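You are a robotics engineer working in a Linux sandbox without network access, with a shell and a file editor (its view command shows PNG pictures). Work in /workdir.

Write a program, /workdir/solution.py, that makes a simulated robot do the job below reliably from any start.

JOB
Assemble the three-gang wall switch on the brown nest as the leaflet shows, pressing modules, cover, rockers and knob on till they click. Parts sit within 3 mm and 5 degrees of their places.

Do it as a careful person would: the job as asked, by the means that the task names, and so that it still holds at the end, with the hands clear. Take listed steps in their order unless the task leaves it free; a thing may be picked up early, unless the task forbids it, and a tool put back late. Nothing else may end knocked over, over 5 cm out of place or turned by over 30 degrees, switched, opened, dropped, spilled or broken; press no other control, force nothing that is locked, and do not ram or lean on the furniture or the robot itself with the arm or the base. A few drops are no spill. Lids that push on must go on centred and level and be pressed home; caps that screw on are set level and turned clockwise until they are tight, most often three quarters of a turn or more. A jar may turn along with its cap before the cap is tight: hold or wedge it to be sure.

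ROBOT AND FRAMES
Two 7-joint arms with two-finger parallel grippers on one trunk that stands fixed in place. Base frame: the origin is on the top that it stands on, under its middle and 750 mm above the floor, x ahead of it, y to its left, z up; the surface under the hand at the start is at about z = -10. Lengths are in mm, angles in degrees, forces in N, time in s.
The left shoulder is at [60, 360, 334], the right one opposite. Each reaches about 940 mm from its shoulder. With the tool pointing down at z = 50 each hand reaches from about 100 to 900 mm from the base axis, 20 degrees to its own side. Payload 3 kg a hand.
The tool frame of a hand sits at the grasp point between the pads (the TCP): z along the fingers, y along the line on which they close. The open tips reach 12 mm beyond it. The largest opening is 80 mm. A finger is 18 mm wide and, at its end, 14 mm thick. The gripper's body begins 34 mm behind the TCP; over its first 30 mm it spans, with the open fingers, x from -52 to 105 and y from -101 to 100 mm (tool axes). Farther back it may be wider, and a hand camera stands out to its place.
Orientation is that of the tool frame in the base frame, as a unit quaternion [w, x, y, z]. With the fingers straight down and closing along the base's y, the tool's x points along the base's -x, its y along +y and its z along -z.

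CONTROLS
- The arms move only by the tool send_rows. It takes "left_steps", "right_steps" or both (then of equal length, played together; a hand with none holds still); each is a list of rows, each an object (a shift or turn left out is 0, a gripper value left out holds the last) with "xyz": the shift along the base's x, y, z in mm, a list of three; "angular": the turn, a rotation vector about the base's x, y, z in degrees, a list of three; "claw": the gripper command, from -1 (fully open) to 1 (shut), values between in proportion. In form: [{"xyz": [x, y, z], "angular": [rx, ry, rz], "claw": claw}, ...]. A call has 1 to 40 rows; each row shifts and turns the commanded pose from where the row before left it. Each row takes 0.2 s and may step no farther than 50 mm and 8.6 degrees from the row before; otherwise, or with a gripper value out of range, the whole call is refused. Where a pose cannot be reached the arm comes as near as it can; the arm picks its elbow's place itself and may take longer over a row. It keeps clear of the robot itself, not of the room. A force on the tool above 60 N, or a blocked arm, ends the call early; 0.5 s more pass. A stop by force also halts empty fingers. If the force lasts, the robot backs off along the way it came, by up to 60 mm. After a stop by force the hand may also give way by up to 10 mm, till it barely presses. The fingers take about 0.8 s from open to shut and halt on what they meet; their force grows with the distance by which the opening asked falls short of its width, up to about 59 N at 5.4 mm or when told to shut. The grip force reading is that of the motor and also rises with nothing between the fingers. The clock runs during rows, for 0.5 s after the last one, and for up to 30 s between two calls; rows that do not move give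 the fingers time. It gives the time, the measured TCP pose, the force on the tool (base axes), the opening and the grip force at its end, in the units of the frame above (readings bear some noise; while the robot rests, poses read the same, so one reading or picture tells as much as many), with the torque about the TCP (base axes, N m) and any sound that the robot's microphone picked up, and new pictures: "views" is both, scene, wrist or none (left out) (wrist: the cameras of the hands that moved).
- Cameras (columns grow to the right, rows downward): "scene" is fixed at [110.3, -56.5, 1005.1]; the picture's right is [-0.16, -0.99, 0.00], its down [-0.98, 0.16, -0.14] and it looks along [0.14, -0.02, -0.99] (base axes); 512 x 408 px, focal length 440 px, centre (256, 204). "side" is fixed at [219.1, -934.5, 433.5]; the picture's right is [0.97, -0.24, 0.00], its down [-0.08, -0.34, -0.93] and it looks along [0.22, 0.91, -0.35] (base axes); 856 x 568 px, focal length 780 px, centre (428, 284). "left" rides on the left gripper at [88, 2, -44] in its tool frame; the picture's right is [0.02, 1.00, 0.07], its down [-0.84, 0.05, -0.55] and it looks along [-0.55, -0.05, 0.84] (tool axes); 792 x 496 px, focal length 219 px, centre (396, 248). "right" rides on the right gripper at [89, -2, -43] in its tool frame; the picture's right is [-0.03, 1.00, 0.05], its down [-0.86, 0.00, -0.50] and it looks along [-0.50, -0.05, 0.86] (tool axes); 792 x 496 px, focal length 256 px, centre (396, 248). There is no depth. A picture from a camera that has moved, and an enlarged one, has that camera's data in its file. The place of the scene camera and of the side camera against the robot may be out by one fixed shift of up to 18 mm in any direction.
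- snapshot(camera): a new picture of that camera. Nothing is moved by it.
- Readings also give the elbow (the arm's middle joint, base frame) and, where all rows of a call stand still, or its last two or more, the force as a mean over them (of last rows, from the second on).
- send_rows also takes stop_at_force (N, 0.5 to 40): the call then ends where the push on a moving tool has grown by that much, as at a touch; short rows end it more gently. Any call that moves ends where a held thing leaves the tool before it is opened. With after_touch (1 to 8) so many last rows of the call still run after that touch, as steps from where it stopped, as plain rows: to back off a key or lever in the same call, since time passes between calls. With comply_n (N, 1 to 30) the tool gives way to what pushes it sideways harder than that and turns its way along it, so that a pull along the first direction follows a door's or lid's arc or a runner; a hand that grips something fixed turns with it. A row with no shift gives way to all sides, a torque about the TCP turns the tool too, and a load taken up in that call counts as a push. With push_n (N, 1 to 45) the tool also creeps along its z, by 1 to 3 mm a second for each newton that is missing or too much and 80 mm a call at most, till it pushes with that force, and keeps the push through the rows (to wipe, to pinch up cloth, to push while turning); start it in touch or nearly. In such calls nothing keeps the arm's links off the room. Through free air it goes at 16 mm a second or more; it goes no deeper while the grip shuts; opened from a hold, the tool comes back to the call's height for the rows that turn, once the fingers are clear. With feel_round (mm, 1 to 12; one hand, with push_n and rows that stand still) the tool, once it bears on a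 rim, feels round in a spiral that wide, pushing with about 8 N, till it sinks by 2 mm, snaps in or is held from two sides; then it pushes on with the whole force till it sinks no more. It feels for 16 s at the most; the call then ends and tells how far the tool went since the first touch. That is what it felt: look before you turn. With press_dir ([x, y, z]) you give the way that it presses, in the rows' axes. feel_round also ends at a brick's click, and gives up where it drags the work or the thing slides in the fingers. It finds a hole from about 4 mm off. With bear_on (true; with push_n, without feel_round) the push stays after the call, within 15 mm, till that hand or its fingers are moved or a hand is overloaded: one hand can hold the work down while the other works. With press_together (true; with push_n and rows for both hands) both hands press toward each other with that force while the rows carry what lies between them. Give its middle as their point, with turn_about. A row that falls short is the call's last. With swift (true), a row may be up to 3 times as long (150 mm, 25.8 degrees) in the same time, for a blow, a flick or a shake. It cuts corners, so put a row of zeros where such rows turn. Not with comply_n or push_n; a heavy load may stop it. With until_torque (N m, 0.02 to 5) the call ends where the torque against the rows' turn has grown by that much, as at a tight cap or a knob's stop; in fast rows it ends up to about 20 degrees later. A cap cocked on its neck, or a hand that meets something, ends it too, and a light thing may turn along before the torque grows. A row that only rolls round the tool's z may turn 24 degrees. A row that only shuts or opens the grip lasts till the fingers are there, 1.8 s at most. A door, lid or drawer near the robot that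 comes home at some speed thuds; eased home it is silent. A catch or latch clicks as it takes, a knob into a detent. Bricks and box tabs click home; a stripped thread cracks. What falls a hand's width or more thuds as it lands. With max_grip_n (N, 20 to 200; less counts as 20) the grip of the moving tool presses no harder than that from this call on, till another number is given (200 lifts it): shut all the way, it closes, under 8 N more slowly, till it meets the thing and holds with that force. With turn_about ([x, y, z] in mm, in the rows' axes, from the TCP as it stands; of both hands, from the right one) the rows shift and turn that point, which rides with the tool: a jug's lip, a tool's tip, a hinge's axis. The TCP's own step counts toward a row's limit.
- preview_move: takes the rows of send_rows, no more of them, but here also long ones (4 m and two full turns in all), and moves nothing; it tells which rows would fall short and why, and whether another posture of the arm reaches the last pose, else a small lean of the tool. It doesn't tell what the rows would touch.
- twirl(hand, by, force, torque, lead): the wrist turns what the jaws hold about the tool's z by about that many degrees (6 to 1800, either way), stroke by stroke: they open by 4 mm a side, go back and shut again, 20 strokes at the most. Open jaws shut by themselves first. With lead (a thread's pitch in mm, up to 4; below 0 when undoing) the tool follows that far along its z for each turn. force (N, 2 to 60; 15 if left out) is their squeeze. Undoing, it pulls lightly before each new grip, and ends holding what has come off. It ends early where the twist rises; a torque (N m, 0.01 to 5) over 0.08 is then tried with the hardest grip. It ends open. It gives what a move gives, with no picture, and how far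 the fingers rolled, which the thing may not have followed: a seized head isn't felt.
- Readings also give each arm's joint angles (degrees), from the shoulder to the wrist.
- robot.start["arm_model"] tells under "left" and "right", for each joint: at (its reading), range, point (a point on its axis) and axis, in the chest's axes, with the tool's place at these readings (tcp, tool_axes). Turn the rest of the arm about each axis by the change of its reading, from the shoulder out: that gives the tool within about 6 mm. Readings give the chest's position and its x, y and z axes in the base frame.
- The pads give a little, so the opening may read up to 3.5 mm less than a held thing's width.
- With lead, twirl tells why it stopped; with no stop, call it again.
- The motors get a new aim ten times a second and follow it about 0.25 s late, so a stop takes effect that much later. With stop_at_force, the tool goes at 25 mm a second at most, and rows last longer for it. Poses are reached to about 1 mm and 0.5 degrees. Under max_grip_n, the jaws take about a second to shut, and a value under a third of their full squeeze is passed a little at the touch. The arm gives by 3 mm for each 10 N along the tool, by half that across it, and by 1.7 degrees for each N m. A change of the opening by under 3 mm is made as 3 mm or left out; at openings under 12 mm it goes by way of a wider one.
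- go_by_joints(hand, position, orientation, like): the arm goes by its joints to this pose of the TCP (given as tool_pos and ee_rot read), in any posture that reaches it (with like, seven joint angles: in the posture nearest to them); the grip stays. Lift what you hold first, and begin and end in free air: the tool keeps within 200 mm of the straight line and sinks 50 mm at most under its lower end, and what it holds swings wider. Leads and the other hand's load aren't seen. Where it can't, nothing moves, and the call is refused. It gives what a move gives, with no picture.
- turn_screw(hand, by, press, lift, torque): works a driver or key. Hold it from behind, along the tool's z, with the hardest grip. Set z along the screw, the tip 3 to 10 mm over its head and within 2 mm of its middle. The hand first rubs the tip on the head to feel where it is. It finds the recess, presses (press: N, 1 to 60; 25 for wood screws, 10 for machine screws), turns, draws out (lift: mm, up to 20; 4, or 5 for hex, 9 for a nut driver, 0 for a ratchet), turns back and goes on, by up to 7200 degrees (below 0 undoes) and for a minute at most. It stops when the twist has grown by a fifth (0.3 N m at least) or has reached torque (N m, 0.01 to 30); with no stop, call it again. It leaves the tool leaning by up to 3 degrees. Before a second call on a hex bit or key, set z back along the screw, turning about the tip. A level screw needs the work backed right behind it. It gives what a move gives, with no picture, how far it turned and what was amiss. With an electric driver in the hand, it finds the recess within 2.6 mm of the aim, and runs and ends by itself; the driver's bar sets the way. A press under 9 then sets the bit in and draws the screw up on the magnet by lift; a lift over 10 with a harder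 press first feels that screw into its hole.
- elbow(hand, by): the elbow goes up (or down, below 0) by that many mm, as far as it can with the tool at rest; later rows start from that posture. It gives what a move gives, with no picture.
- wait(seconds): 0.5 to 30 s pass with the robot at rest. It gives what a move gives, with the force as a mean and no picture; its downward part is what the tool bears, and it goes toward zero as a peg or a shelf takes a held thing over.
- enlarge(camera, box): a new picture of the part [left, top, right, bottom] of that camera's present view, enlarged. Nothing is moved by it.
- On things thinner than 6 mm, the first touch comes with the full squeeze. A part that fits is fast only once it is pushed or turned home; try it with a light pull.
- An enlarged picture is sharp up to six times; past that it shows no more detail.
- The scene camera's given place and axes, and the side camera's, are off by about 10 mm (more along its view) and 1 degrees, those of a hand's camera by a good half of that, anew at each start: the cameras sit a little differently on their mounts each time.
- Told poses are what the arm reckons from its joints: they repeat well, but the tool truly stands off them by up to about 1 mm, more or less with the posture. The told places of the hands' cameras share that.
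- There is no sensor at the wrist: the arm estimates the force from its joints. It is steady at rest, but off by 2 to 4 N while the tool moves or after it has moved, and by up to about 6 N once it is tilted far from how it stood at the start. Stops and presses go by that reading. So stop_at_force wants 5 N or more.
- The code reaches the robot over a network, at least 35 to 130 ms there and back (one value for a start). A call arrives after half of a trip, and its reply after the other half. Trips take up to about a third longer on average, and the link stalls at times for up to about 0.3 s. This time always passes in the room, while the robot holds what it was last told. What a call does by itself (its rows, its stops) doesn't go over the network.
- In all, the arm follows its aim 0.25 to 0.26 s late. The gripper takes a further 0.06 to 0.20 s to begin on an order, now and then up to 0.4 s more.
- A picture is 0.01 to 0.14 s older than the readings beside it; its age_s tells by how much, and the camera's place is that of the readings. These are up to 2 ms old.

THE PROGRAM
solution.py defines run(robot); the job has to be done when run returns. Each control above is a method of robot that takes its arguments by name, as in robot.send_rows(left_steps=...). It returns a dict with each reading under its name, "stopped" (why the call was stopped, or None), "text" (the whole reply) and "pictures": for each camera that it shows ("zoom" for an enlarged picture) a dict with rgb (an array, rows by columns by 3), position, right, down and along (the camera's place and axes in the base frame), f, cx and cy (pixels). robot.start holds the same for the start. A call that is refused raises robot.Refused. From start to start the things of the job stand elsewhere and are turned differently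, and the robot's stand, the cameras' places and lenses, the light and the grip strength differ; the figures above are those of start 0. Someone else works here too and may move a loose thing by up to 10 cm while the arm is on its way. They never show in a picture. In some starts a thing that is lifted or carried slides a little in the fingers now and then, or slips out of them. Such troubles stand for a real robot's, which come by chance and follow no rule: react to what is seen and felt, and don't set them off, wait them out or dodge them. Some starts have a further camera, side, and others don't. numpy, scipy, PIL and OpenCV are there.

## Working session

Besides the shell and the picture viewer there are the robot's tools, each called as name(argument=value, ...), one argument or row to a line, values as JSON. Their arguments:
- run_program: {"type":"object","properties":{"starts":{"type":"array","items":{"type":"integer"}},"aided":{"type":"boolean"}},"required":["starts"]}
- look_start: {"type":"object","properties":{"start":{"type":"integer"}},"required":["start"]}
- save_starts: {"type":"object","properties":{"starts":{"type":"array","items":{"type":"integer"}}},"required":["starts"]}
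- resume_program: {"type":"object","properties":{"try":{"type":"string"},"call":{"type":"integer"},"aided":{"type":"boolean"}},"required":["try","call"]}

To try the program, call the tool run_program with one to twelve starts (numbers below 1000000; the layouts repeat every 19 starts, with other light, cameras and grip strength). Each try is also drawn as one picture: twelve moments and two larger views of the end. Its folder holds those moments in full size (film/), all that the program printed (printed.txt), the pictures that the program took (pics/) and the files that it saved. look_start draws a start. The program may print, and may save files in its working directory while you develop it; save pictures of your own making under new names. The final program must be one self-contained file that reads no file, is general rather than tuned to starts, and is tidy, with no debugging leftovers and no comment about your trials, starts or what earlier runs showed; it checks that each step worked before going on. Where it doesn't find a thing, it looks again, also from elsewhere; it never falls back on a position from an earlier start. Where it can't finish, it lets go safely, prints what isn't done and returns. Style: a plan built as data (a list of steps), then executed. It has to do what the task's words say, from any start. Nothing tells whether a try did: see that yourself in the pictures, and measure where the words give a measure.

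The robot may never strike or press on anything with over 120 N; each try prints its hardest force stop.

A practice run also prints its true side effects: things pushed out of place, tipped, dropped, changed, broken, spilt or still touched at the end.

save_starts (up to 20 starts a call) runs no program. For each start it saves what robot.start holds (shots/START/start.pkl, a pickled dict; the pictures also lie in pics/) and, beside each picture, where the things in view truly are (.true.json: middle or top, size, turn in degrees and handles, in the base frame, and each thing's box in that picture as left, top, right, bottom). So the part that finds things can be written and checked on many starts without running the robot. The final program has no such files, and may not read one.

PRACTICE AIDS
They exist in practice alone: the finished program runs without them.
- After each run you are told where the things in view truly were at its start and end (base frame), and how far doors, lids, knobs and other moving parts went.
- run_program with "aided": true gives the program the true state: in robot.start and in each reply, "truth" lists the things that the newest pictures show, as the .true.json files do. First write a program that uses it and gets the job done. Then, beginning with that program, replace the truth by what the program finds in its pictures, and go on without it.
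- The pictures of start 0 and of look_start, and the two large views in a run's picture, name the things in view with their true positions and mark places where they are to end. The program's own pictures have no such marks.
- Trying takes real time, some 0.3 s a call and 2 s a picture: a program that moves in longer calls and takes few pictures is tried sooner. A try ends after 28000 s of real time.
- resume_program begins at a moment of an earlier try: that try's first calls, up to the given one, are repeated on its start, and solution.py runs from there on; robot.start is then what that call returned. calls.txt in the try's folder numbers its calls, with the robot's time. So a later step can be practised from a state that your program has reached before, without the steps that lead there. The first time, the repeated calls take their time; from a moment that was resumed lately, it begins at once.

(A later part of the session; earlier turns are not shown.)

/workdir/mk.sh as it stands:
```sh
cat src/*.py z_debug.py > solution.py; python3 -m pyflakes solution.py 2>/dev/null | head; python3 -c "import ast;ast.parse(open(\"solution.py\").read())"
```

```bash
cd /workdir && cat src/j_job.py z_debug.py z_drop.py lv.py
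```

```text
# ----------------------------------------------------------------------------------------------
# The job
# ----------------------------------------------------------------------------------------------

COVER_SEAT, ROCKER_SEAT, KNOB_SEAT = GRID_TOP - 3.9, GRID_TOP + 5, GRID_TOP + 10.75
ROUNDS, PRESSES = 24, 3
LIGHT_PUSH, FULL_PUSH = 18, 49


@dataclass(frozen=True)
class Step:
    part: str
    slot: int       # -1 is left, 1 is right
    height: float   # of the part's seat over the nest's foot
    entry: float    # how far over its seat the part begins to engage
    slant: float = 5.0      # how far it may lean and still go home under a push
    hooks: bool = False     # whether it goes on with one edge first
    clicks: bool = True


def make_plan(modules, caps):
    """The leaflet's steps, given the modules and the parts on them from left to right."""
    return [Step("grid frame", 0, BAR_TOP, 5, clicks=False),
            *(Step(modules[slot + 1], slot, GRID_TOP, 18.2, slant=16) for slot in (0, 1, -1)),
            Step("cover frame", 0, COVER_SEAT, 10, hooks=True),
            *(Step(name, caps.index(name) - 1, ROCKER_SEAT, 5) for name in ("red rocker", "white rocker")),
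            Step("knob", caps.index("knob") - 1, KNOB_SEAT, 9, slant=10)]


@dataclass
class Load:
    part: Thing
    hold: np.ndarray    # the tool's pose in the held part's frame
    width: float
    origin: np.ndarray  # where the part lay


class Job:
    def __init__(self, robot):
        self.link = Link(robot)
        self.arms = Arms(self.link)
        self.bench, self.scout, self.planner = self.arms.bench, Scout(self.arms), Planner(self.arms)
        self.plan, self.load = [], None

    def get_ready(self):
        """Calibrates the cameras high over the bench, maps it and feels for the table's height."""
        for hand in self.arms.hands:
            hand.move(shift(-30, 0, 390 - hand.pose[2, 3]) @ hand.pose, within=5)
        for hand in self.arms.hands:
            for yaw in (0, 30, -30):
                hand.move(pointing(hand.shoulder + [340, 0, 46], yaw, 55), within=5)
                if hand.calibrate():
                    break
            else:
                raise Trouble(f"the {hand.side} camera does not show its fingers")
        self.arms.left.move(self.arms.left.parking, within=5)
        self.scout.survey()
        self.feel_table()

    def feel_table(self):
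        bench = self.bench
        room = VOXEL * ndimage.distance_transform_edt(bench.bare)
        cost = norm(COARSE_PLACES - [350, -100]) + 10 * np.maximum(60 - room, 0)
        spots = COARSE_PLACES.reshape(-1, 2)[np.argsort(cost, None)[:600:20]]
        self.arms.go_to_any([pointing((*spot, bench.table + TIP + 50)) for spot in spots], np.linspace(0, 2, len(spots)))
        hand = self.arms.active
        hand.move(shift(z=-32) @ hand.pose)
        if not hand.feel_toward([shift(z=-40) @ hand.pose], 2, 6):
            raise Trouble("the table was not felt")
        bench.table = hand.pose[2, 3] - TIP - 0.4
        hand.rise(50)

    def find_things(self):
        """Finds the nest and by it the size of things, then all parts and the stand under the grid."""
        bench, scout, nest = self.bench, self.scout, self.bench.nest
        scout.find(nest)
        if nest.pose is None:
            raise Trouble("the nest was not found")
        bench.map_ground()
        scout.look_from(nest.middle, 230, tilts=(20, 35))
        view = scout.view(nest, apply(nest.pose, nest.shape.points), 10)
        _, nest.pose = scout.judge(view, nest, [nest.pose], (6, 6, 0, 0, 0, 3, 3), 8)
        bench.size = size_of(nest.pose)
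        scout.find(*bench.things.values())
        bench.map_ground()
        grid, stand = bench.things["grid frame"], bench.stand
        grid.pose = None
        scout.find(grid)
        if grid.pose is not None and grid.pose[2, 3] > bench.table + STAND_TOP / 2:
            under = grid.pose @ shift(z=-STAND_TOP)
            view = scout.view(stand, apply(under, stand.shape.points), 15)
            stand.pose, _ = fit_pose([view], stand.shape, under, (11, 11, 0, 0, 0, 9, 0), 13)
        bench.map_ground()

    def seat(self, step):
        return rigid(self.bench.nest.pose @ shift(step.slot * SLOT_PITCH, 0, step.height))

    def lies_within(self, step, beside, over, turned):
        """Whether the part lies no farther than that beside its seat and over it, and is turned no more."""
        part, seat = self.bench.things[step.part], self.seat(step)
        offset = apply(inv(seat), part.pose[:3, 3])
        return (norm(offset[:2]) < beside and abs(offset[2]) < over
                and norm(turn_between(part.nearest_alike(seat, part.pose), rigid(part.pose))) < turned)

    def carry_out(self, step):
        """Brings the part to its seat and presses it home, going by what is seen and heard after each action."""
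        part, presses = self.bench.things[step.part], 0
        self.link.clicks = 0
        for _ in range(ROUNDS):
            self.scout.find(part)
            if part.pose is None:
                raise Trouble(f"the {part.name} was not found")
            silent = step.clicks and not self.link.clicks
            home = self.lies_within(step, 4, 3.5, 10) if self.link.clicks else self.lies_within(step, 2, 2.5, 4)
            if home and (not silent or presses == PRESSES):
                part.pose, part.seated = self.seat(step) @ grow(self.bench.size), True
                if silent:
                    print(f"The {part.name} sits in its place, but no click was heard.")
                return
            try:
                if presses < PRESSES and self.lies_within(step, 5, step.entry + 1, step.slant):
                    presses += 1
                    self.press(part, step)
                else:
                    presses = 0
                    if not self.bring(step):
                        self.make_room(part)
            except Trouble as trouble:
                print(f"{part.name}: {trouble}; trying again")
                self.let_go()
        raise Trouble(f"the {part.name} could not be fitted")

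    def bring(self, step, due=True):
        """Takes the part to its seat or to where it lies handier. Tells whether a hand could get at it."""
        part = self.bench.things[step.part]
        move = self.reach_for(part, self.seat(step), due)
        if move is None:
            return False
        self.pick(part, move)
        self.carry(move.goal)
        if move.to_seat:
            self.insert(part, step)
            self.release()
            self.inspect(part, step)
        else:
            self.measure_hold(part, self.scout.view(part, apply(self.held_pose(), part.shape.points), 10))
            self.lower(move.goal)
            rest = self.planner.settled(part, self.held_pose())
            topples = norm(turn_between(move.goal, rigid(rest))) > TOPPLE
            self.release(topples)
            part.pose = None if topples else rest
        return True

    def reach_for(self, part, seat, due):
        """Brings a hand over the part, sees that it still lies there and returns the move to make, if there is one."""
        for _ in range(4):
            move = self.planner.next_move(part, seat, due)
            if move is None:
                return None
            move.hand.set_opening(move.grip.width + 2 * PLAY)
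            before = part.pose
            if not self.scout.check(part):
                move.hand.shunned.append(move.take)
                raise Trouble("it is not where it was")
            part.pose = part.nearest_alike(part.pose, before)
            if apart(rigid(before), rigid(part.pose)) < 4:
                return replace(move, take=rigid(part.pose) @ move.grip.hold)
        raise Trouble("it cannot be measured well")

    def make_room(self, part):
        """Looks again for a part that cannot be gripped and, if it truly lies so, lays a neighbour aside."""
        before, part.pose = part.middle, None
        self.scout.find(part)
        if part.pose is None or norm(part.middle - before) > 6:
            return
        gaps = {name: norm(thing.middle - before) - thing.shape.radius for name, thing in self.bench.things.items()
                if thing.pose is not None and not thing.seated and thing is not part}
        near = sorted((step for step in self.plan if gaps.get(step.part, np.inf) < 120), key=lambda step: gaps[step.part])
        if not any(self.bring(step, due=False) for step in near):
            raise Trouble("no hand can grip it where it lies")

    def pick(self, part, move):
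        hand = move.hand
        over = shift(z=apply(part.pose, part.shape.points)[:, 2].max() + TIP + 6 - move.take[2, 3]) @ move.take
        hand.move(over)
        hand.line_up(over, [(0, 0, 0)], 0.5)
        if hand.feel_toward([shift(z=move.take[2, 3] - hand.pose[2, 3]) @ hand.pose], 4, 7):
            if hand.pose[2, 3] > move.take[2, 3] + max(move.grip.bite - 0.5, 2):
                hand.shunned.append(move.take)
                raise Trouble("the fingers met something")
        hand.set_opening(0)
        if not -3.5 < hand.opening - move.grip.width < 3.5:
            raise Trouble(f"the fingers closed to {hand.opening:.0f} mm instead of {move.grip.width:.0f}")
        miss = apply(inv(move.take), hand.pose[:3, 3]) * [1, 0, 1]
        self.load = Load(part, move.grip.hold @ shift(*miss), hand.opening, rigid(part.pose))
        part.pose = None

    def held_pose(self):
        return self.arms.active.pose @ inv(self.load.hold) @ grow(self.bench.size)

    def carry(self, goal):
        part, hold, size = self.load.part, self.load.hold, self.bench.size
        hover = hover_height(part, goal, size, self.bench.relief(floor=UNSEEN))
        if not self.arms.go(self.arms.active, goal @ hold, hover, [load_points(part, hold, size)]):
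            raise Trouble("there is no way to carry it")

    def measure_hold(self, part, view):
        """Sees how the part sits in the fingers."""
        hand, hold = self.arms.active, self.load.hold
        tool, held = view.pose @ inv(hand.mount), inv(hold) @ grow(self.bench.size)
        change, quality = align([(view, part.shape, lambda by: tool @ nudge(np.eye(4), by) @ held)],
                                (7, 0.4, 7, 3, 12, 2, 0), 9)
        held = nudge(np.eye(4), change) @ held
        if quality < 0.35 or hand.opening < self.load.width - 3 or not colours_fit(view, part.shape, tool @ held):
            raise Trouble("it does not show in the fingers")
        self.load.hold = inv(part.nearest_alike(rigid(held), inv(hold)))

    def aim(self, part, step):
        """Lines the held part up over its seat, by views that show both.

        Returns the seat and how far over it the part must be let go for the fingers to stay clear.
        """
        hand = self.arms.active
        for look in range(5):
            view = self.scout.view_of_work(part, self.held_pose())
            self.measure_hold(part, view)
            self.scout.follow_work(view)
            seat = part.nearest_alike(self.seat(step), self.held_pose())
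            gap = release_gaps((seat @ self.load.hold)[None], self.load.width, self.bench.relief())[0]
            if gap > part.drop + 1.5:
                raise Trouble("it has slid in the fingers")
            over = shift(z=max(step.entry * self.bench.size, gap) + 2.5) @ seat @ self.load.hold
            if look and apart(over, hand.pose) < 1.5:
                break
            hand.move(shift(z=max(hand.pose[2, 3] - over[2, 3], 0)) @ over, pace=10)
            if hand.feel_toward([over], 4, 8):
                hand.rise(6)
        hand.line_up(over, apply(inv(self.load.hold), 0.7 * part.shape.points * [1, 1, 0]), 0.25)
        return seat, gap

    def insert(self, part, step):
        """Sets the held part in as deep as the fingers allow; aims anew if it comes down beside its seat."""
        hand = self.arms.active
        for _ in range(4):
            seat, gap = self.aim(part, step)
            if step.hooks:
                self.hook_on(shift(z=step.entry * self.bench.size) @ seat)
            floor = (seat @ self.load.hold)[2, 3] + gap - step.hooks
            hand.push_down(LIGHT_PUSH, floor)
            if not self.link.clicks and hand.pose[2, 3] > floor + 2.5:
                self.measure_hold(part, self.scout.view_of_work(part, self.held_pose()))
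            if self.link.clicks or norm((self.held_pose() - seat)[:2, 3]) < 2.5:
                return
            hand.rise(15)
        raise Trouble("it does not go in")

    def hook_on(self, level):
        """Dips the held frame's far edge behind the modules and draws it against them, so the near edge clears them."""
        hold = self.load.hold
        far = -np.copysign(1, hold[1, 3])
        dipped = shift(y=-far * WINDOW / 2) @ turn(x=-far * 4) @ shift(y=far * WINDOW / 2)
        stages = (shift(0, 1.5 * far, 2.5), shift(y=1.5 * far) @ dipped, shift(y=-1.8 * far) @ dipped,
                  shift(0, -1.5 * far, -2))
        self.arms.active.feel_toward([level @ stage @ hold for stage in stages], 0.8, 14)

    def lower(self, goal):
        """Lowers the held part straight down till it touches or is level with its goal."""
        hand = self.arms.active
        hand.feel_toward([shift(z=(goal @ self.load.hold)[2, 3] - hand.pose[2, 3]) @ hand.pose], 2, 9)

    def release(self, topples=False):
        hand, part = self.arms.active, self.load.part
        part.pose = self.held_pose()
        hand.set_opening(self.load.width + 2 * PLAY)
        part.last_place, self.load = part.middle, None
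        if topples:
            hand.feel_toward([hand.pose @ RETREAT], 5, 10)
        hand.rise(90 if topples else 30)

    def inspect(self, part, step):
        """Sees how the part lies on its seat; forgets its pose if it is not there."""
        seat = part.nearest_alike(self.seat(step) @ grow(self.bench.size), part.pose)
        view = self.scout.view_of_work(part, shift(z=3) @ seat)
        level = [fit_pose([view], part.shape, seat, (2, 2, 4, 0, 0, 2, 0), 4)]
        askew = [fit_pose([view], part.shape, pose, (3, 3, 6, 8, 8, 3, 0), 6)
                 for pose in (seat, shift(z=step.entry / 2) @ seat, part.pose)]
        quality, pose = better(*(best_of(fit[::-1] for fit in fits if colours_fit(view, part.shape, fit[0]))
                                 for fits in (level, askew)))
        part.pose = pose if quality > 0.4 else None
        self.scout.follow_work(view)

    def press(self, part, step):
        """Sets the fingertips on the part, draws it straight and presses harder and harder till it clicks."""
        bench, seat = self.bench, self.seat(step)
        others, alone = bench.relief(part), bench.relief_of(part.shape, seat @ grow(bench.size))
        options = []
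        for (rank, push), yaw, side in itertools.product(enumerate(part.pushes), (0, 180), (-1, 1)):
            fingers = finger_points(push.opening * bench.size)
            tool = seat @ pointing((side * push.offset, 0, 0), push.yaw + yaw)
            tool = shift(z=-alone.headroom(apply(tool, fingers), 0)) @ tool
            if others.headroom(apply(tool, fingers), 0) > 0.3:
                options.append((tool, push.opening * bench.size, 2 * rank))
        tools, openings, ranks = zip(*options)
        index = self.arms.go_to_any(tools, np.array(ranks), step.entry + 16)
        hand, tool = self.arms.active, tools[index]
        hand.set_opening(openings[index])
        tips = apply(tool, [0, 0, TIP])
        amiss = apply(rigid(part.nearest_alike(part.pose, seat)) @ inv(seat), tips) - tips
        over = shift(z=7) @ shift(*amiss) @ tool
        hand.feel_toward([over], 4, 6)
        hand.line_up(over, [(0, 0, 0)], 0.6)
        hand.push_down(FULL_PUSH if step.clicks else LIGHT_PUSH, tool[2, 3] - 4, -1.3 * amiss[:2])
        hand.rise(45)
        self.inspect(part, step)

    def let_go(self):
        """Puts back what the hand still holds, and takes the fingers clear."""
        hand = self.arms.active
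        if self.load is not None:
            hand.rise(15)
            with suppress(Trouble):
                if hand.holds():
                    self.carry(self.load.origin)
            if hand.holds():
                self.lower(self.load.origin)
                self.release()
            else:
                self.load.part.last_place, self.load = hand.pose[:3, 3], None
        if hand.pose[2, 3] < self.bench.table + 110:
            hand.set_opening(hand.opening + PLAY)
            hand.rise(20)


def run(robot):
    job = Job(robot)
    try:
        job.get_ready()
        job.plan = make_plan(*job.scout.read_leaflet())
        job.find_things()
        for step in job.plan:
            job.carry_out(step)
    except Trouble as trouble:
        left = [name for name, thing in job.bench.things.items() if thing.pinches and not thing.seated]
        print(f"Stopped because {trouble}. Not fitted: {', '.join(left)}.")
    with suppress(Trouble):
        job.arms.park()



# ---- debug tail (not part of the final program)
import pickle as _pk, time as _tm, builtins as _bi, traceback as _tb
np.set_printoptions(precision=1,suppress=True,linewidth=200)
_T0=_tm.time();_F=open('debug.txt','w');_V=[];_FITS=[];_J=[];_SUM=[];_PF=[0]
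def _log(*a): _bi.print('%4.0f'%(_tm.time()-_T0),*a,file=_F,flush=True)
def print(*a): _log('PRINT',*a);_SUM.append('!'+(lambda t:'SLIP' if 'left the tool' in t else t[:150] if t.startswith('Stopped') else t.split(': ',1)[-1].replace('; trying again','')[:70])(' '.join(map(str,a))))
def _wrap(owner,name,after):
    f=owner[name] if isinstance(owner,dict) else getattr(owner,name)
    def g(*a,**k):
        r=f(*a,**k)
        try: after(r,*a,**k)
        except Exception as e: _log('LOGERR',name,repr(e))
        return r
    owner.__setitem__(name,g) if isinstance(owner,dict) else setattr(owner,name,g)
def _p(T): return 'None' if T is None else '%s yaw%.1f tilt%.1f'%(T[:3,3],heading(T[:3,1])-90,np.degrees(np.arccos(np.clip(rigid(T)[2,2],-1,1))))
def _tp(T): return '%s yaw%.0f tilt%.0f'%(T[:3,3],heading(T[:3,1])-90,np.degrees(np.arcsin(np.clip(T[2,0],-1,1))))
def _look(v,h,*a,**k): v.id=len(_V);_V.append(dict(jpg=cv2.imencode('.png',v.rgb)[1],pose=v.pose,focal=v.focal,centre=v.centre,cast=v.cast,mat=v.mat,tool=h.pose,width=h.opening,side=h.side))
_wrap(Hand,'look',_look)
def _name(shape):
    for t in([*_J[0].bench.things.values(),_J[0].bench.stand,_J[0].bench.leaflet] if _J else []):
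        if t.shape is shape: return t.name
    return ([k for k,v in globals().items() if v is shape and k[0]!='_']+['stand'])[0]
def _align(r,sights,spread,reach):
    v,sh,f=sights[-1];n=_name(sh)
    _FITS.append(dict(view=v.id,name=n,pose=f(r[0]),start=f(0*r[0]),q=r[1],screens=[(_name(s),p) for s,p in v.screens],spread=spread,reach=reach))
    if _tb.extract_stack(limit=4)[0].name!='judge': _log('   fit#%d v%d'%(len(_FITS)-1,v.id),n,'q%.2f'%r[1],r[0])
_wrap(globals(),'align',_align)
def _judge(r,s,v,t,poses,*a):
    k=[i for i in range(len(_FITS)-len(poses),len(_FITS)) if np.allclose(_FITS[i]['pose'],r[1])] if len(poses) else []
    _log('  judge',_tb.extract_stack(limit=3)[0].name,t.name,'v%d'%v.id,'%.2f'%r[0],*(['fit#%d q%.2f'%(k[0],_FITS[k[0]]['q']),_p(r[1]),'d',(r[1]-_FITS[k[0]]['start'])[:3,3]] if k else []))
_wrap(Scout,'judge',_judge)
def _call(r,s,c,**k):
    if c=='preview_move' and 'every row is in reach' not in r['text']: _log('  preview',r['text'][:260])
    if c in('send_rows','go_by_joints','elbow','wait'):
        h='left' if 'left_steps' in k or k.get('hand')=='left' else 'right';rows=k.get(h+'_steps',[]);o={a:b for a,b in k.items() if a not in(h+'_steps','max_grip_n','hand','position','orientation','like')}
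        _log('   ',c[:4],h[0],len(rows),o or '','t%.0f'%r['clock'],r[h+'_tool_pos'],'F',r[h+'_ft_force'],'w',r[h+'_width'],('q %s'%np.round(r[h+'_joint angles']).astype(int)) if len(rows)>8 or not rows else '',r.get('heard') or '',('STOP '+r['stopped'][:120]) if r['stopped'] else '')
        if r.get('heard'): _SUM.append(str(r['heard'])+'%.0f'%max(_PF[-4:]))
        _PF.append(r[h+'_ft_force'][2])
_wrap(Link,'call',_call)
_lc=Link.call
def _lc2(s,c,**k):
    try: return _lc(s,c,**k)
    except Trouble as e: _log('  REFUSED',str(e)[:400]);raise
Link.call=_lc2
_wrap(Arms,'go',lambda r,a,h,p,*x:r or (_log('NOGO',h.side,_tp(p)),_SUM.append('nogo')))
_wrap(Hand,'swing',lambda r,h,w,*a:r or (_log('NOSWING',h.side,*w.round().astype(int)),_SUM.append('noswing')))
_wrap(Job,'__init__',lambda r,j,*a:_J.append(j))
_wrap(Job,'feel_table',lambda r,j:_log('TABLE',j.bench.table))
_wrap(Job,'find_things',lambda r,j:(_log('SIZE',j.bench.size),_SUM.append('table %.1f size %.3f'%(j.bench.table,j.bench.size)),[_log('FOUND',t.name,_p(t.pose)) for t in j.bench.things.values()]))
_wrap(globals(),'read_order',lambda r,*a:(_log('ORDER',r),_SUM.append(''.join(n[0] for n in r or '?'))))
def _nm(r,s,part,seat,*a):
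    m=r
    if m: _log('MOVE',part.name,m.hand.side,'seat' if m.to_seat else 'DETOUR','cost %.1f'%m.cost,'w%.0f'%m.grip.width,'take',_tp(m.take),'put',_tp(m.goal@m.grip.hold))
_wrap(Planner,'next_move',_nm)
_wrap(Job,'pick',lambda r,j,p,m:_SUM.append(p.name[:4]+':'+m.hand.side[0].upper()+('' if m.to_seat else '~')))
_wrap(Hand,'push_down',lambda r,h,f,*a:h.link.clicks or f<30 or _SUM.append('NOCLICK'))
_wrap(Job,'carry_out',lambda r,j,s:_log('DONE',s.part))
_run=run
def run(robot):
    try: _run(robot)
    except Exception as e: _log(_tb.format_exc());_SUM.insert(0,'CRASH %r in %s'%(e,_tb.extract_tb(e.__traceback__)[-1].name))
    finally:
        b=_J[0].bench
        _pk.dump(dict(views=_V,fits=_FITS,ground=b.ground.astype(np.float16),table=b.table,size=b.size,nest=b.nest.pose,leaflet=b.leaflet.pose,stand=b.stand.pose),open('log.pkl','wb'))
        _bi.print(' '.join(k+('x%d'%n if n>1 else '') for k,n in((k,len(list(g))) for k,g in itertools.groupby(_SUM)))[:900],'| %.0f s'%(_tm.time()-_T0))


# ---- practice harness: lets each part fall once near its seat, to rehearse the recovery
_DROPPED=set();_carry=Job.carry;_RNG=[]
def _carry2(j,goal):
    _carry(j,goal);part=j.load.part;h=j.arms.active
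    if not _RNG: _RNG.append(np.random.default_rng(int(abs(j.bench.table)*1000)+_SEED))
    g=_RNG[0]
    if part.name in _DROPPED or part.name not in _WHICH or norm(goal[:2,3]-j.bench.nest.middle[:2])>40: return
    _DROPPED.add(part.name);d=turn(z=g.uniform(0,360))[:3,0]*g.uniform(5,75)+[0,0,g.uniform(5,30)]
    with suppress(Trouble): h.move(shift(*d)@h.pose)
    _log('DROP',part.name,d);_SUM.append('DROP')
    with suppress(Trouble): h.set_opening(h.opening+8);h.rise(25);h.set_opening(0)
    raise Trouble('dropped')
Job.carry=_carry2
_WHICH=('dimmer module','heater module','light module','cover frame','red rocker','white rocker','knob','grid frame');_SEED=0
"""viewer: python3 lv.py RUN f12 v30 ...  -> v/l.png"""
from dev import *
def load(run):
    d=glob.glob('/workdir/runs/'+run+'*')[0] if not run.startswith('/') else run
    L=pickle.load(open(d+'/log.pkl','rb'));L['dir']=d;return L
TH=make_things()
def shape_of(n):
    if n in TH: return TH[n].shape
    if n=='stand': return stand_shape()
    if n=='leaflet': return leaflet_shape()
    return globals()[n]
def getview(L,i,screens=None):
    v=L['views'][i];V=View(cv2.imdecode(v['jpg'],1),v['pose'],v['focal'],v['centre'],[],v['cast'],v['mat'])
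    V.screens=[(shape_of(n),p) for n,p in screens] if screens else [(s,v['tool']@p) for p in finger_poses(v['width']) for s in(FINGER,KNUCKLE)]+[(PALM,v['tool'])]
    V.tool=v['tool'];V.width=v['width'];return V
def getfit(L,k):
    f=L['fits'][k];return getview(L,f['view'],f['screens']),shape_of(f['name']),f
def label(im,t):
    im=np.ascontiguousarray(im);cv2.putText(im,t,(4,16),0,.55,(0,0,0),3);cv2.putText(im,t,(4,16),0,.55,(255,255,0),1);return im
def sheet(ims,out='v/l.png',cols=None,w=None):
    cols=cols or (1 if len(ims)==1 else 2 if len(ims)<=4 else 3 if len(ims)<=9 else 4);w=w or min(792,1400//cols);h=int(w*496/792)
    S=np.zeros((h*-(-len(ims)//cols),w*cols,3),np.uint8)
    for i,(im,t) in enumerate(ims):
        s=min(w/im.shape[1],h/im.shape[0]);im=label(cv2.resize(im,None,fx=s,fy=s,interpolation=cv2.INTER_AREA)[:h,:w],t)
        S[i//cols*h:i//cols*h+im.shape[0],i%cols*w:i%cols*w+im.shape[1]]=im
    cv2.imwrite('/workdir/'+out,S[...,::-1])
if __name__=='__main__':
    ims=[]
    for a in sys.argv[1:]:
        if a[0] not in 'fvs': L=load(a);continue
        k=int(a[1:])
        if a[0]=='v': ims.append((getview(L,k).rgb,a))
        else:
            V,sh,f=getfit(L,k);ims.append((overlay(V,[(sh,f['pose' if a[0]=='f' else 'start'])],crop=False),'%s %s q%.2f'%(a,f['name'],f['q'])))
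    sheet(ims)
```

```bash
cd /workdir && sh mk.sh && python3 -c "import ast;ast.parse(open('solution.py').read())" && tail -3 solution.py | cut -c1-100
```

```text
        b=_J[0].bench
        _pk.dump(dict(views=_V,fits=_FITS,ground=b.ground.astype(np.float16),table=b.table,size=b.si
        _bi.print(' '.join(k+('x%d'%n if n>1 else '') for k,n in((k,len(list(g))) for k,g in itertoo
```

run_program(
  starts=[38,40,45,46,48,52],
  aided=true,
)

```text
start 38: the program ran to its end; ended at 1634 s after 1106 calls; force stops 0; side effects: none; picture: runs/046_start38/film.png
truly, at the start (base frame, mm): grid frame middle [268.0, 83.0, 5.0], turned -84.0 degrees; light switch module middle [226.0, -328.0, 0.0], turned 81.0 degrees; dimmer module middle [471.0, -25.0, 1.0], turned -121.0 degrees; heater switch module middle [538.0, -270.0, 0.0], turned 139.0 degrees; cover frame middle [167.0, -153.0, -5.0], turned 119.0 degrees; white rocker middle [490.0, -249.0, -5.0], turned -18.0 degrees; red rocker middle [437.0, -72.0, -5.0], turned -44.0 degrees; dimmer knob middle [159.0, -267.0, -3.0], turned 29.0 degrees; boxed wall switch middle [651.0, -420.0, 88.0], turned -54.0 degrees; switch leaflet middle [629.0, 34.0, 125.0], turned -82.0 degrees; boxed wall switch middle [653.0, -419.0, 49.0], turned -57.0 degrees; boxed wall switch middle [654.0, -418.0, 10.0], turned -60.0 degrees; strip leaflet middle [936.0, 11.0, 125.0], turned 87.0 degrees; switch bench bin middle [625.0, 350.0, 20.0], turned -83.0 degrees
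truly, at the end (base frame, mm): grid frame middle [345.0, -80.0, 24.0], turned -84.0 degrees; light switch module middle [343.0, -59.0, 22.0], turned 96.0 degrees; dimmer module middle [345.0, -80.0, 27.0], turned -85.0 degrees; heater switch module middle [347.0, -101.0, 22.0], turned -84.0 degrees; cover frame middle [345.0, -80.0, 28.0], turned 96.0 degrees; white rocker middle [343.0, -59.0, 35.0], turned -84.0 degrees; red rocker middle [347.0, -101.0, 35.0], turned -84.0 degrees; dimmer knob middle [345.0, -80.0, 43.0], turned 34.0 degrees
ldh wkr table -10.2 size 0.933 grid:R dimm:R~ !the fingers met somethingx18 dimm:L~ dimm:L snap26 heat:L~ heat:L snap24 ligh:L~ ligh:R snap27 cove:Lx2 snap20 red :L snap25 whit:L NOCLICK snap35 !it is not where it wasx4 nogox2 knob:L snap9 | 1469 s

start 40: the program ran to its end; ended at 1284 s after 919 calls; force stops 0; side effects: none; picture: runs/046_start40/film.png
truly, at the start (base frame, mm): grid frame middle [235.0, 166.0, 7.0], turned -95.0 degrees; light switch module middle [464.0, -96.0, 4.0], turned -48.0 degrees; dimmer module middle [440.0, -320.0, 4.0], turned 154.0 degrees; heater switch module middle [383.0, -50.0, 4.0], turned 165.0 degrees; cover frame middle [375.0, 156.0, -2.0], turned 9.0 degrees; white rocker middle [220.0, -210.0, -3.0], turned 159.0 degrees; red rocker middle [160.0, -57.0, -3.0], turned 92.0 degrees; dimmer knob middle [204.0, -92.0, 0.0], turned 69.0 degrees; boxed wall switch middle [650.0, -406.0, 88.0], turned -41.0 degrees; switch leaflet middle [601.0, 22.0, 117.0], turned -87.0 degrees; switch bench bin middle [533.0, 394.0, 23.0], turned -43.0 degrees; boxed wall switch middle [651.0, -405.0, 50.0], turned -44.0 degrees; boxed wall switch middle [652.0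, -403.0, 12.0], turned -47.0 degrees
truly, at the end (base frame, mm): grid frame middle [304.0, 5.0, 28.0], turned -88.0 degrees; light switch module middle [303.0, 27.0, 26.0], turned 92.0 degrees; dimmer module middle [304.0, 5.0, 32.0], turned 92.0 degrees; heater switch module middle [305.0, -17.0, 26.0], turned -88.0 degrees; cover frame middle [304.0, 5.0, 32.0], turned -88.0 degrees; white rocker middle [303.0, 27.0, 40.0], turned 92.0 degrees; red rocker middle [305.0, -17.0, 40.0], turned 92.0 degrees; dimmer knob middle [304.0, 5.0, 47.0], turned 64.0 degrees
ldh wkr table -6.7 size 0.964 grid:R dimm:R thud2 !SLIP dimm:L snap20 heat:L snap31 ligh:L~ ligh:R snap18 cove:R !SLIP !it is not where it was noswing nogox2 noswingx2 nogo noswingx2 nogo noswingx2 nogo noswingx2 nogo cove:R~x3 thud2 cove:R~ thud2 cove:R !SLIP cove:L !SLIP cove:L !SLIP cove:L snap15 red :L snap3 whit:L snap4 knob:L snap40 | 1200 s

start 45: the program ran to its end; ended at 794 s after 676 calls; force stops 0; side effects: none; picture: runs/046_start45/film.png
truly, at the start (base frame, mm): grid frame middle [284.0, 61.0, 13.0], turned -96.0 degrees; light switch module middle [420.0, -28.0, 9.0], turned 10.0 degrees; dimmer module middle [331.0, -298.0, 9.0], turned -157.0 degrees; heater switch module middle [220.0, -386.0, 9.0], turned -112.0 degrees; cover frame middle [416.0, 76.0, 4.0], turned -65.0 degrees; white rocker middle [238.0, -259.0, 3.0], turned -86.0 degrees; red rocker middle [296.0, -445.0, 3.0], turned 115.0 degrees; dimmer knob middle [151.0, -204.0, 5.0], turned 14.0 degrees; switch leaflet middle [615.0, -137.0, 140.0], turned -94.0 degrees; boxed wall switch middle [564.0, -558.0, 91.0], turned -145.0 degrees; boxed wall switch middle [565.0, -560.0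, 54.0], turned -148.0 degrees; boxed wall switch middle [566.0, -561.0, 17.0], turned -151.0 degrees; switch bench bin middle [661.0, 272.0, 29.0], turned -79.0 degrees
truly, at the end (base frame, mm): grid frame middle [326.0, -114.0, 34.0], turned -96.0 degrees; light switch module middle [329.0, -92.0, 32.0], turned 84.0 degrees; dimmer module middle [326.0, -114.0, 38.0], turned 84.0 degrees; heater switch module middle [324.0, -136.0, 32.0], turned -96.0 degrees; cover frame middle [326.0, -114.0, 38.0], turned -96.0 degrees; white rocker middle [329.0, -92.0, 45.0], turned -96.0 degrees; red rocker middle [324.0, -136.0, 45.0], turned -96.0 degrees; dimmer knob middle [326.0, -114.0, 54.0], turned 14.0 degrees; boxed wall switch middle [564.0, -558.0, 91.0], turned -145.0 degrees
ldh wkr table -1.1 size 0.958 grid:R dimm:R !SLIP dimm:R snap16 heat:R~ heat:L noswing nogo !there is no way to carry it noswing nogo thud-2 noswingx2 nogo noswing nogo noswing nogo !it is not where it was heat:L snap15 ligh:R snap15 cove:R snap27 red :R snap38 whit:L snap43 knob:L snap9 | 686 s

start 46: the program ran to its end; ended at 688 s after 553 calls; force stops 0; side effects: none; picture: runs/046_start46/film.png
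truly, at the start (base frame, mm): grid frame middle [290.0, 150.0, 13.0], turned -87.0 degrees; light switch module middle [255.0, -178.0, 9.0], turned -3.0 degrees; dimmer module middle [378.0, -241.0, 9.0], turned -113.0 degrees; heater switch module middle [282.0, -325.0, 9.0], turned -123.0 degrees; cover frame middle [419.0, 130.0, 4.0], turned -128.0 degrees; white rocker middle [447.0, -90.0, 3.0], turned -71.0 degrees; red rocker middle [433.0, -368.0, 3.0], turned 64.0 degrees; dimmer knob middle [217.0, -58.0, 5.0], turned 29.0 degrees; switch leaflet middle [649.0, -31.0, 141.0], turned -89.0 degrees; boxed wall switch middle [655.0, -386.0, 92.0], turned -99.0 degrees; boxed wall switch middle [657.0, -386.0, 54.0], turned -102.0 degrees; switch bench bin middle [636.0, 350.0, 29.0], turned -88.0 degrees; boxed wall switch middle [659.0, -386.0, 17.0], turned -105.0 degrees
truly, at the end (base frame, mm): grid frame middle [357.0, -17.0, 33.0], turned -87.0 degrees; light switch module middle [357.0, 4.0, 31.0], turned 93.0 degrees; dimmer module middle [358.0, -17.0, 36.0], turned 93.0 degrees; heater switch module middle [359.0, -39.0, 31.0], turned -87.0 degrees; cover frame middle [357.0, -17.0, 37.0], turned -87.0 degrees; white rocker middle [357.0, 4.0, 44.0], turned -87.0 degrees; red rocker middle [359.0, -39.0, 44.0], turned 93.0 degrees; dimmer knob middle [358.0, -17.0, 52.0], turned 51.0 degrees
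ldh wkr table -1.1 size 0.938 grid:R dimm:R snap22 !it is not where it was heat:L snap32 ligh:L~ ligh:R snap18 cove:R snap37 red :R snap6 whit:R snap2 knob:R snap38 | 610 s

start 48: the program ran to its end; ended at 887 s after 744 calls; force stops 0; side effects: none; picture: runs/046_start48/film.png
truly, at the start (base frame, mm): grid frame middle [261.0, 87.0, 8.0], turned -92.0 degrees; heater switch module middle [406.0, -258.0, 4.0], turned -28.0 degrees; dimmer module middle [288.0, -179.0, 4.0], turned 41.0 degrees; light switch module middle [241.0, -71.0, 4.0], turned 96.0 degrees; cover frame middle [168.0, 20.0, -1.0], turned -130.0 degrees; white rocker middle [366.0, -421.0, -2.0], turned 62.0 degrees; red rocker middle [290.0, -350.0, -2.0], turned -8.0 degrees; dimmer knob middle [121.0, -151.0, 0.0], turned -142.0 degrees; boxed wall switch middle [642.0, -512.0, 90.0], turned -148.0 degrees; switch leaflet middle [568.0, -142.0, 132.0], turned -96.0 degrees; boxed wall switch middle [643.0, -514.0, 51.0], turned -151.0 degrees; boxed wall switch middle [644.0, -515.0, 13.0], turned -154.0 degrees; switch bench bin middle [600.0, 278.0, 24.0], turned -89.0 degrees; strip leaflet middle [946.0, -131.0, 132.0], turned 81.0 degrees
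truly, at the end (base frame, mm): grid frame middle [314.0, -85.0, 29.0], turned -92.0 degrees; heater switch module middle [315.0, -63.0, 27.0], turned 88.0 degrees; dimmer module middle [314.0, -85.0, 32.0], turned 88.0 degrees; light switch module middle [313.0, -107.0, 27.0], turned 87.0 degrees; cover frame middle [314.0, -85.0, 33.0], turned -92.0 degrees; white rocker middle [315.0, -63.0, 40.0], turned 88.0 degrees; red rocker middle [313.0, -107.0, 40.0], turned -93.0 degrees; dimmer knob middle [314.0, -85.0, 48.0], turned -145.0 degrees
hdl wkr table -5.6 size 0.958 grid:R dimm:R~ dimm:R snap34 ligh:R~ !it is not where it was ligh:R~ ligh:L noswingx2 nogo !there is no way to carry it ligh:R snap35 heat:R snap33 cove:R snap13 red :L snap35 whit:R snap41 knob:L snap35 | 795 s

start 52: the program ran to its end; ended at 668 s after 397 calls; force stops 0; side effects: none; picture: runs/046_start52/film.png
truly, at the start (base frame, mm): grid frame middle [252.0, -121.0, 13.0], turned -96.0 degrees; light switch module middle [212.0, -237.0, 9.0], turned -31.0 degrees; dimmer module middle [365.0, -656.0, 9.0], turned -161.0 degrees; heater switch module middle [151.0, -248.0, 9.0], turned -72.0 degrees; cover frame middle [113.0, -145.0, 4.0], turned 3.0 degrees; white rocker middle [117.0, -494.0, 3.0], turned -118.0 degrees; red rocker middle [162.0, -645.0, 3.0], turned -83.0 degrees; dimmer knob middle [159.0, -398.0, 5.0], turned 67.0 degrees; switch bench bin middle [614.0, 93.0, 28.0], turned -73.0 degrees; switch bench bin middle [632.0, 299.0, 28.0], turned -96.0 degrees
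truly, at the end (base frame, mm): grid frame middle [294.0, -297.0, 34.0], turned -96.0 degrees; light switch module middle [212.0, -237.0, 9.0], turned -31.0 degrees; dimmer module middle [365.0, -656.0, 9.0], turned -161.0 degrees; heater switch module middle [151.0, -248.0, 9.0], turned -72.0 degrees; cover frame middle [113.0, -145.0, 4.0], turned 3.0 degrees; red rocker middle [162.0, -645.0, 3.0], turned -83.0 degrees; dimmer knob middle [159.0, -398.0, 5.0], turned 67.0 degrees; boxed wall switch middle [528.0, -678.0, 97.0], turned -120.0 degrees; boxed wall switch middle [530.0, -679.0, 58.0], turned -123.0 degrees; switch leaflet middle [440.0, -354.0, 128.0], turned -105.0 degrees
ldh wkr table -2.1 size 0.969 !it is not where it was grid:L !no hand can grip it where it liesx24 !Stopped because the dimmer module could not be fitted. Not fitted: cover frame, dimmer module, heater module, light module, red rocker, knob, white ro | 821 s
```

```bash
cd /workdir && cat dl.sh; grep -n "MOVE\|PRINT\|DONE\|NOGO" runs/046_start38/debug.txt | cut -c1-190 | head -70
```

```text
# compact log:  sh dl.sh RUN 'sedrange'
sed -n "$2p" runs/$1/debug.txt | grep -v -E "send . 1  t" | sed -E 's/row [0-9, ]+\(/(/; s/STOP stopped in row/STOP/; s/ \((left|right) hand\): the force on the tool changed.*//; s/ +/ /g; s/, /,/g; s/stop_at_force/saf/; s/[{}'"'"']//g; s/send //; s/ module//; s/judge //' | cut -c1-${3:-170}
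100: 126 MOVE grid frame right seat cost 1.4 w24 take [269.8  83.4   2.6] yaw-174 tilt0 put [344.6 -79.7  32.9] yaw-174 tilt0
105: 128 MOVE grid frame right seat cost 0.0 w23 take [268.7  82.4   7.2] yaw-174 tilt0 put [344.6 -79.7  27.1] yaw-174 tilt0
136: 147 DONE grid frame
140: 155 MOVE dimmer module right DETOUR cost 8.3 w45 take [470.3 -23.5   5.1] yaw-121 tilt24 put [333.   46.7   5.1] yaw-90 tilt24
158: 174 MOVE dimmer module right seat cost 3.8 w45 take [332.9  49.    4.9] yaw-90 tilt-21 put [345.  -76.4  30.6] yaw-264 tilt66
163: 176 PRINT dimmer module: the fingers met something; trying again
180: 188 MOVE dimmer module left seat cost 3.6 w45 take [332.5  48.9   5. ] yaw-90 tilt-21 put [345.9 -85.8  30.6] yaw-84 tilt66
187: 192 PRINT dimmer module: the fingers met something; trying again
193: 204 MOVE dimmer module left DETOUR cost 5.9 w45 take [332.3  48.1   3.7] yaw-89 tilt-0 put [335.1  47.1   3.7] yaw-135 tilt0
199: 208 PRINT dimmer module: the fingers met something; trying again
208: 223 MOVE dimmer module left DETOUR cost 6.0 w45 take [332.2  48.8   3.6] yaw-270 tilt0 put [335.1  47.1   3.7] yaw45 tilt-1
214: 226 PRINT dimmer module: the fingers met something; trying again
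223: 243 MOVE dimmer module left DETOUR cost 6.5 w45 take [332.4  48.4   4.3] yaw-89 tilt12 put [334.6  46.6   4.1] yaw-135 tilt12
229: 246 PRINT dimmer module: the fingers met something; trying again
238: 263 MOVE dimmer module left DETOUR cost 6.6 w45 take [332.2  50.    4.2] yaw-270 tilt12 put [335.6  47.6   3.9] yaw45 tilt11
244: 266 PRINT dimmer module: the fingers met something; trying again
261: 291 MOVE dimmer module right DETOUR cost 5.9 w45 take [332.4  49.1   4.4] yaw-269 tilt-0 put [335.1  47.1   3.7] yaw45 tilt-0
267: 295 PRINT dimmer module: the fingers met something; trying again
276: 309 MOVE dimmer module right DETOUR cost 6.0 w45 take [333.2  48.2   3.3] yaw-90 tilt0 put [335.1  47.1   3.7] yaw-135 tilt-0
282: 313 PRINT dimmer module: the fingers met something; trying again
291: 329 MOVE dimmer module right DETOUR cost 6.6 w45 take [332.6  48.6   4.2] yaw-270 tilt12 put [335.5  47.6   5.2] yaw45 tilt11
297: 332 PRINT dimmer module: the fingers met something; trying again
306: 346 MOVE dimmer module right DETOUR cost 6.6 w45 take [333.1  47.4   4.2] yaw-90 tilt12 put [334.6  46.6   4.6] yaw-135 tilt12
312: 349 PRINT dimmer module: the fingers met something; trying again
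321: 366 MOVE dimmer module right DETOUR cost 7.1 w45 take [332.8  49.5   5.2] yaw-270 tilt24 put [336.   48.    5.8] yaw45 tilt23
327: 369 PRINT dimmer module: the fingers met something; trying again
333: 382 MOVE dimmer module right DETOUR cost 7.2 w45 take [333.   47.3   4.3] yaw-270 tilt-12 put [334.6  46.6   4.6] yaw45 tilt-12
341: 385 PRINT dimmer module: the fingers met something; trying again
350: 400 MOVE dimmer module right DETOUR cost 7.4 w45 take [333.   46.9   5.2] yaw-90 tilt24 put [309.  171.4   5.8] yaw90 tilt24
357: 404 PRINT dimmer module: the fingers met something; trying again
366: 422 MOVE dimmer module right DETOUR cost 7.6 w45 take [332.7  50.4   5.5] yaw-270 tilt36 put [336.4  48.4   6.1] yaw45 tilt35
377: 426 PRINT dimmer module: the fingers met something; trying again
391: 448 MOVE dimmer module left DETOUR cost 7.2 w45 take [332.5  46.8   5.2] yaw-90 tilt24 put [309.  174.6   5.5] yaw-90 tilt24
398: 451 PRINT dimmer module: the fingers met something; trying again
407: 471 MOVE dimmer module left DETOUR cost 7.2 w45 take [332.4  48.6   4.2] yaw-270 tilt-12 put [334.6  46.6   3.7] yaw45 tilt-13
413: 474 PRINT dimmer module: the fingers met something; trying again
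422: 492 MOVE dimmer module left DETOUR cost 7.6 w45 take [332.6  47.2   5.5] yaw-89 tilt36 put [309.  174.1   4.9] yaw-90 tilt36
429: 495 PRINT dimmer module: the fingers met something; trying again
436: 513 MOVE dimmer module left DETOUR cost 8.0 w45 take [332.3  50.9   5.2] yaw-270 tilt24 put [309.  168.7   4.4] yaw-90 tilt23
442: 517 PRINT dimmer module: the fingers met something; trying again
449: 541 MOVE dimmer module left DETOUR cost 8.0 w26 take [320.2  40.7   4.1] yaw0 tilt-0 put [320.8  50.    3.3] yaw-45 tilt0
467: 558 MOVE dimmer module left seat cost 3.6 w45 take [335.1  49.1   4.9] yaw-135 tilt-21 put [345.8 -85.1  30.6] yaw-84 tilt66
534: 626 DONE dimmer module
538: 636 MOVE heater module left DETOUR cost 8.0 w25 take [ 529.1 -280.     4.2] yaw49 tilt-0 put [ 393.2 -339.2    4. ] yaw-180 tilt-0
560: 658 MOVE heater module left seat cost 3.3 w45 take [ 380.3 -330.2    4.9] yaw-90 tilt-21 put [ 348.2 -105.5   30.5] yaw-84 tilt66
629: 722 DONE heater module
639: 734 MOVE light module left DETOUR cost 7.9 w25 take [ 237.3 -329.7    4.2] yaw-190 tilt-0 put [333.4  53.7   4.1] yaw-135 tilt-0
678: 770 MOVE light module right seat cost 3.0 w45 take [330.8  38.1   4.1] yaw-225 tilt-12 put [342.6 -54.7  31.3] yaw-264 tilt75
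742: 829 DONE light module
753: 837 MOVE cover frame left seat cost 1.6 w17 take [ 192.7 -136.5    7.1] yaw-61 tilt0 put [376.4 -77.8  39.8] yaw-84 tilt0
798: 877 MOVE cover frame left seat cost 5.6 w17 take [ 318.  -102.4   53.6] yaw-84 tilt12 put [ 314.4 -102.7   43.4] yaw-84 tilt12
855: 915 DONE cover frame
858: 917 MOVE red rocker left seat cost 1.4 w44 take [436.3 -71.9   4.1] yaw-44 tilt12 put [ 347.2 -102.4   45.6] yaw-84 tilt12
911: 958 DONE red rocker
914: 960 MOVE white rocker left seat cost 0.8 w45 take [ 487.8 -248.8    2.6] yaw-18 tilt0 put [342.3 -58.4  43.9] yaw-84 tilt0
1013:1059 DONE white rocker
1016:1107 MOVE knob left DETOUR cost 6.0 w20 take [235.6 107.6   6.4] yaw5 tilt-0 put [305.7 157.    5.5] yaw0 tilt47
1020:1109 PRINT knob: it is not where it was; trying again
1053:1225 MOVE knob left DETOUR cost 5.3 w19 take [245.  127.5   8.6] yaw-264 tilt-24 put [309.1 157.    2.9] yaw0 tilt47
1057:1227 PRINT knob: it is not where it was; trying again
1076:1305 MOVE knob left DETOUR cost 5.3 w20 take [245.5 106.1   8.9] yaw-264 tilt-24 put [309.1 157.1   2.8] yaw0 tilt47
1080:1307 PRINT knob: it is not where it was; trying again
1099:1334 MOVE knob left seat cost 1.9 w20 take [298.8 -20.3  18.7] yaw-252 tilt-11 put [343.5 -86.   47.5] yaw-84 tilt47
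1103:1335 PRINT knob: it is not where it was; trying again
1148:1410 NOGO left [ 161.2 -265.3    5.1] yaw-119 tilt-21
1163:1417 NOGO left [ 161.7 -265.7    5.1] yaw-149 tilt-21
1170:1422 MOVE knob left seat cost 3.2 w20 take [ 163.1 -266.3    5.3] yaw1 tilt48 put [347.1 -79.4  52. ] yaw6 tilt48
1224:1464 DONE knob
```

```bash
cd /workdir && sed -n 140,164p runs/046_start38/debug.txt | cut -c1-260; sed -n 449,470p runs/046_start38/debug.txt | cut -c1-220
```

```text
 155 MOVE dimmer module right DETOUR cost 8.3 w45 take [470.3 -23.5   5.1] yaw-121 tilt24 put [333.   46.7   5.1] yaw-90 tilt24
 156     send r 2  t146 [469.3, -24.3, 43.2] F [-0.3, 3.2, 1.9] w 50.7   
 157   judge <genexpr> dimmer module v62 0.71 fit#185 q0.74 [470.7 -27.2  -0.3] yaw58.7 tilt87.7 d [ 1.7 -1.6 -0.6]
 157   judge <genexpr> dimmer module v62 0.71 fit#187 q0.75 [470.7 -27.2  -0.3] yaw58.7 tilt87.9 d [0. 0. 0.]
 157     send r 2  t147 [472.3, -24.9, 27.5] F [1.3, 2.3, 0.5] w 50.7   
 158     send r 6 {'stop_at_force': 7} t149 [472.8, -24.9, 5.0] F [0.4, 2.8, 0.4] w 50.7   
 159     send r 2  t151 [472.8, -24.9, 5.2] F [0.2, 3.0, -0.2] w 44.5   
 161     send r 3  t152 [473.7, -25.4, 42.1] F [2.3, 3.1, 0.0] w 44.5   
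 162     go_b r 0  t153 [403.9, 17.3, 49.3] F [0.7, 1.1, -0.4] w 44.5 q [  17   31   19  142  -35  -11 -186]  
 163     go_b r 0  t154 [333.0, 46.6, 60.6] F [2.1, 2.0, 1.8] w 44.5 q [  15   29   27  145  -43   -9 -189]  
 164     send r 2  t155 [333.0, 48.1, 42.7] F [1.6, 2.0, 0.8] w 44.5   
 165    fit#188 v63 dimmer module q0.71 [-0.6  0.1  0.2 -0.1 -0.3  0.1  0. ]
 169     send r 19 {'stop_at_force': 9} t160 [332.8, 47.6, 16.1] F [1.5, 1.6, 2.9] w 44.5 q [  27   36   15  142  -41  -16 -191]  STOP stopped in row 17 (right hand): the force on the tool changed by as much as was asked; the commanded pose now lies on th
 170     send r 2  t161 [332.8, 47.5, 16.1] F [1.9, 1.3, 2.5] w 50.6   
 171     send r 2  t162 [333.6, 47.9, 46.6] F [1.0, 2.4, 2.5] w 50.6   
 172     send r 4  t164 [334.0, 47.5, 100.6] F [-0.3, 1.1, 0.5] w 50.6   
 173     go_b r 0  t166 [333.0, 49.0, 78.5] F [-0.2, 3.0, 1.0] w 50.6 q [  42   25   17  124  -23   52 -194]  
 174     send r 3  t167 [332.4, 48.9, 42.8] F [0.0, 0.9, 0.2] w 50.6   
 174 MOVE dimmer module right seat cost 3.8 w45 take [332.9  49.    4.9] yaw-90 tilt-21 put [345.  -76.4  30.6] yaw-264 tilt66
 175   judge <genexpr> dimmer module v64 0.63 fit#189 q0.73 [332.5  44.   -0.4] yaw-269.7 tilt86.9 d [-0.4 -0.2 -0.7]
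 175   judge <genexpr> dimmer module v64 0.63 fit#191 q0.73 [332.5  44.   -0.4] yaw-269.8 tilt86.9 d [-0. -0. -0.]
 176     send r 2  t168 [332.5, 49.2, 28.8] F [1.1, 2.3, 1.0] w 50.6   
 176     send r 7 {'stop_at_force': 7} t170 [333.1, 49.1, 15.8] F [0.2, 1.6, 0.9] w 50.6   STOP stopped in row 6 (right hand): the force on the tool changed by as much as was asked; the commanded pose now lies on the
 176 PRINT dimmer module: the fingers met something; trying again
 177     send r 2  t171 [333.0, 49.2, 15.9] F [-0.5, 1.5, 1.0] w 53.6   
 541 MOVE dimmer module left DETOUR cost 8.0 w26 take [320.2  40.7   4.1] yaw0 tilt-0 put [320.8  50.    3.3] yaw-45 tilt0
 541     send l 2  t622 [320.7, 41.3, 41.4] F [1.2, 0.2, -0.9] w 31.2   
 542   judge <genexpr> dimmer module v82 0.56 fit#243 q0.61 [331.4  45.6   1.1] yaw-269.6 tilt87.2 d [-0.8  0.5  0. ]
 542   judge <genexpr> dimmer module v82 0.59
 543     send l 2  t624 [319.2, 41.2, 30.4] F [0.8, 0.5, -0.8] w 31.2   
 544     send l 7 {'stop_at_force': 7} t626 [319.2, 41.2, 4.4] F [0.5, 1.2, -0.2] w 31.2   
 545     send l 2  t627 [319.2, 41.2, 4.5] F [0.4, 1.0, 0.0] w 25.7   
 546     send l 3  t628 [318.3, 40.7, 41.0] F [0.5, 0.6, -0.6] w 25.6   
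 547     go_b l 0  t630 [320.7, 50.1, 76.7] F [1.0, 1.2, -0.9] w 25.6 q [ 59  10  -9 154  -5  16  11]  
 549     send l 3  t632 [320.6, 50.2, 40.5] F [0.1, 0.3, 0.1] w 25.6   
 550    fit#246 v83 dimmer module q0.71 [ 1.2 -0.2 -1.3 -0.6  1.8 -0.1  0. ]
 554     send l 20 {'stop_at_force': 9} t637 [320.9, 50.4, 7.0] F [0.4, 0.6, -0.2] w 25.6 q [ 56  24  -6 151  -3   5  10]  STOP stopped in row 20 (left hand): the force on the tool changed by as much as was asked; the co
 554     send l 2  t638 [321.0, 50.5, 7.3] F [1.5, 0.6, 0.4] w 31.4   
 555     send l 2  t639 [320.0, 50.4, 36.9] F [0.8, 0.5, 0.0] w 31.6   
 555     send l 2  t640 [319.8, 50.6, 54.7] F [0.6, 0.8, -1.3] w 31.6   
 556     go_b l 0  t642 [325.0, 52.1, 83.0] F [1.1, 0.3, -1.1] w 31.6 q [ 25  10  22 153  15  21 -56]  
 557     go_b l 0  t645 [334.4, 48.8, 122.9] F [0.7, 0.0, -0.4] w 31.6 q [ -10    6   54  152   34   30 -121]  
 558     send l 4  t646 [335.3, 49.5, 42.7] F [0.6, 0.9, 0.5] w 31.6   
 558 MOVE dimmer module left seat cost 3.6 w45 take [335.1  49.1   4.9] yaw-135 tilt-21 put [345.8 -85.1  30.6] yaw-84 tilt66
 559     send l 2  t648 [335.3, 49.5, 42.8] F [0.6, 1.0, 0.8] w 50.6   
 559   judge <genexpr> dimmer module v84 0.73 fit#247 q0.77 [332.8  43.8   0.3] yaw44.9 tilt87.1 d [ 1.2 -1.7  0. ]
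 560   judge <genexpr> dimmer module v84 0.73
```

```bash
cd /workdir && grep -n "stand" runs/046_start38/debug.txt | cut -c1-200; python3 lv.py 046_start38 v63 f189 v82 $(grep "stand" runs/046_start38/debug.txt | sed -E 's/.*fit#([0-9]+).*/f\1/')
```

```text
(no output)
```

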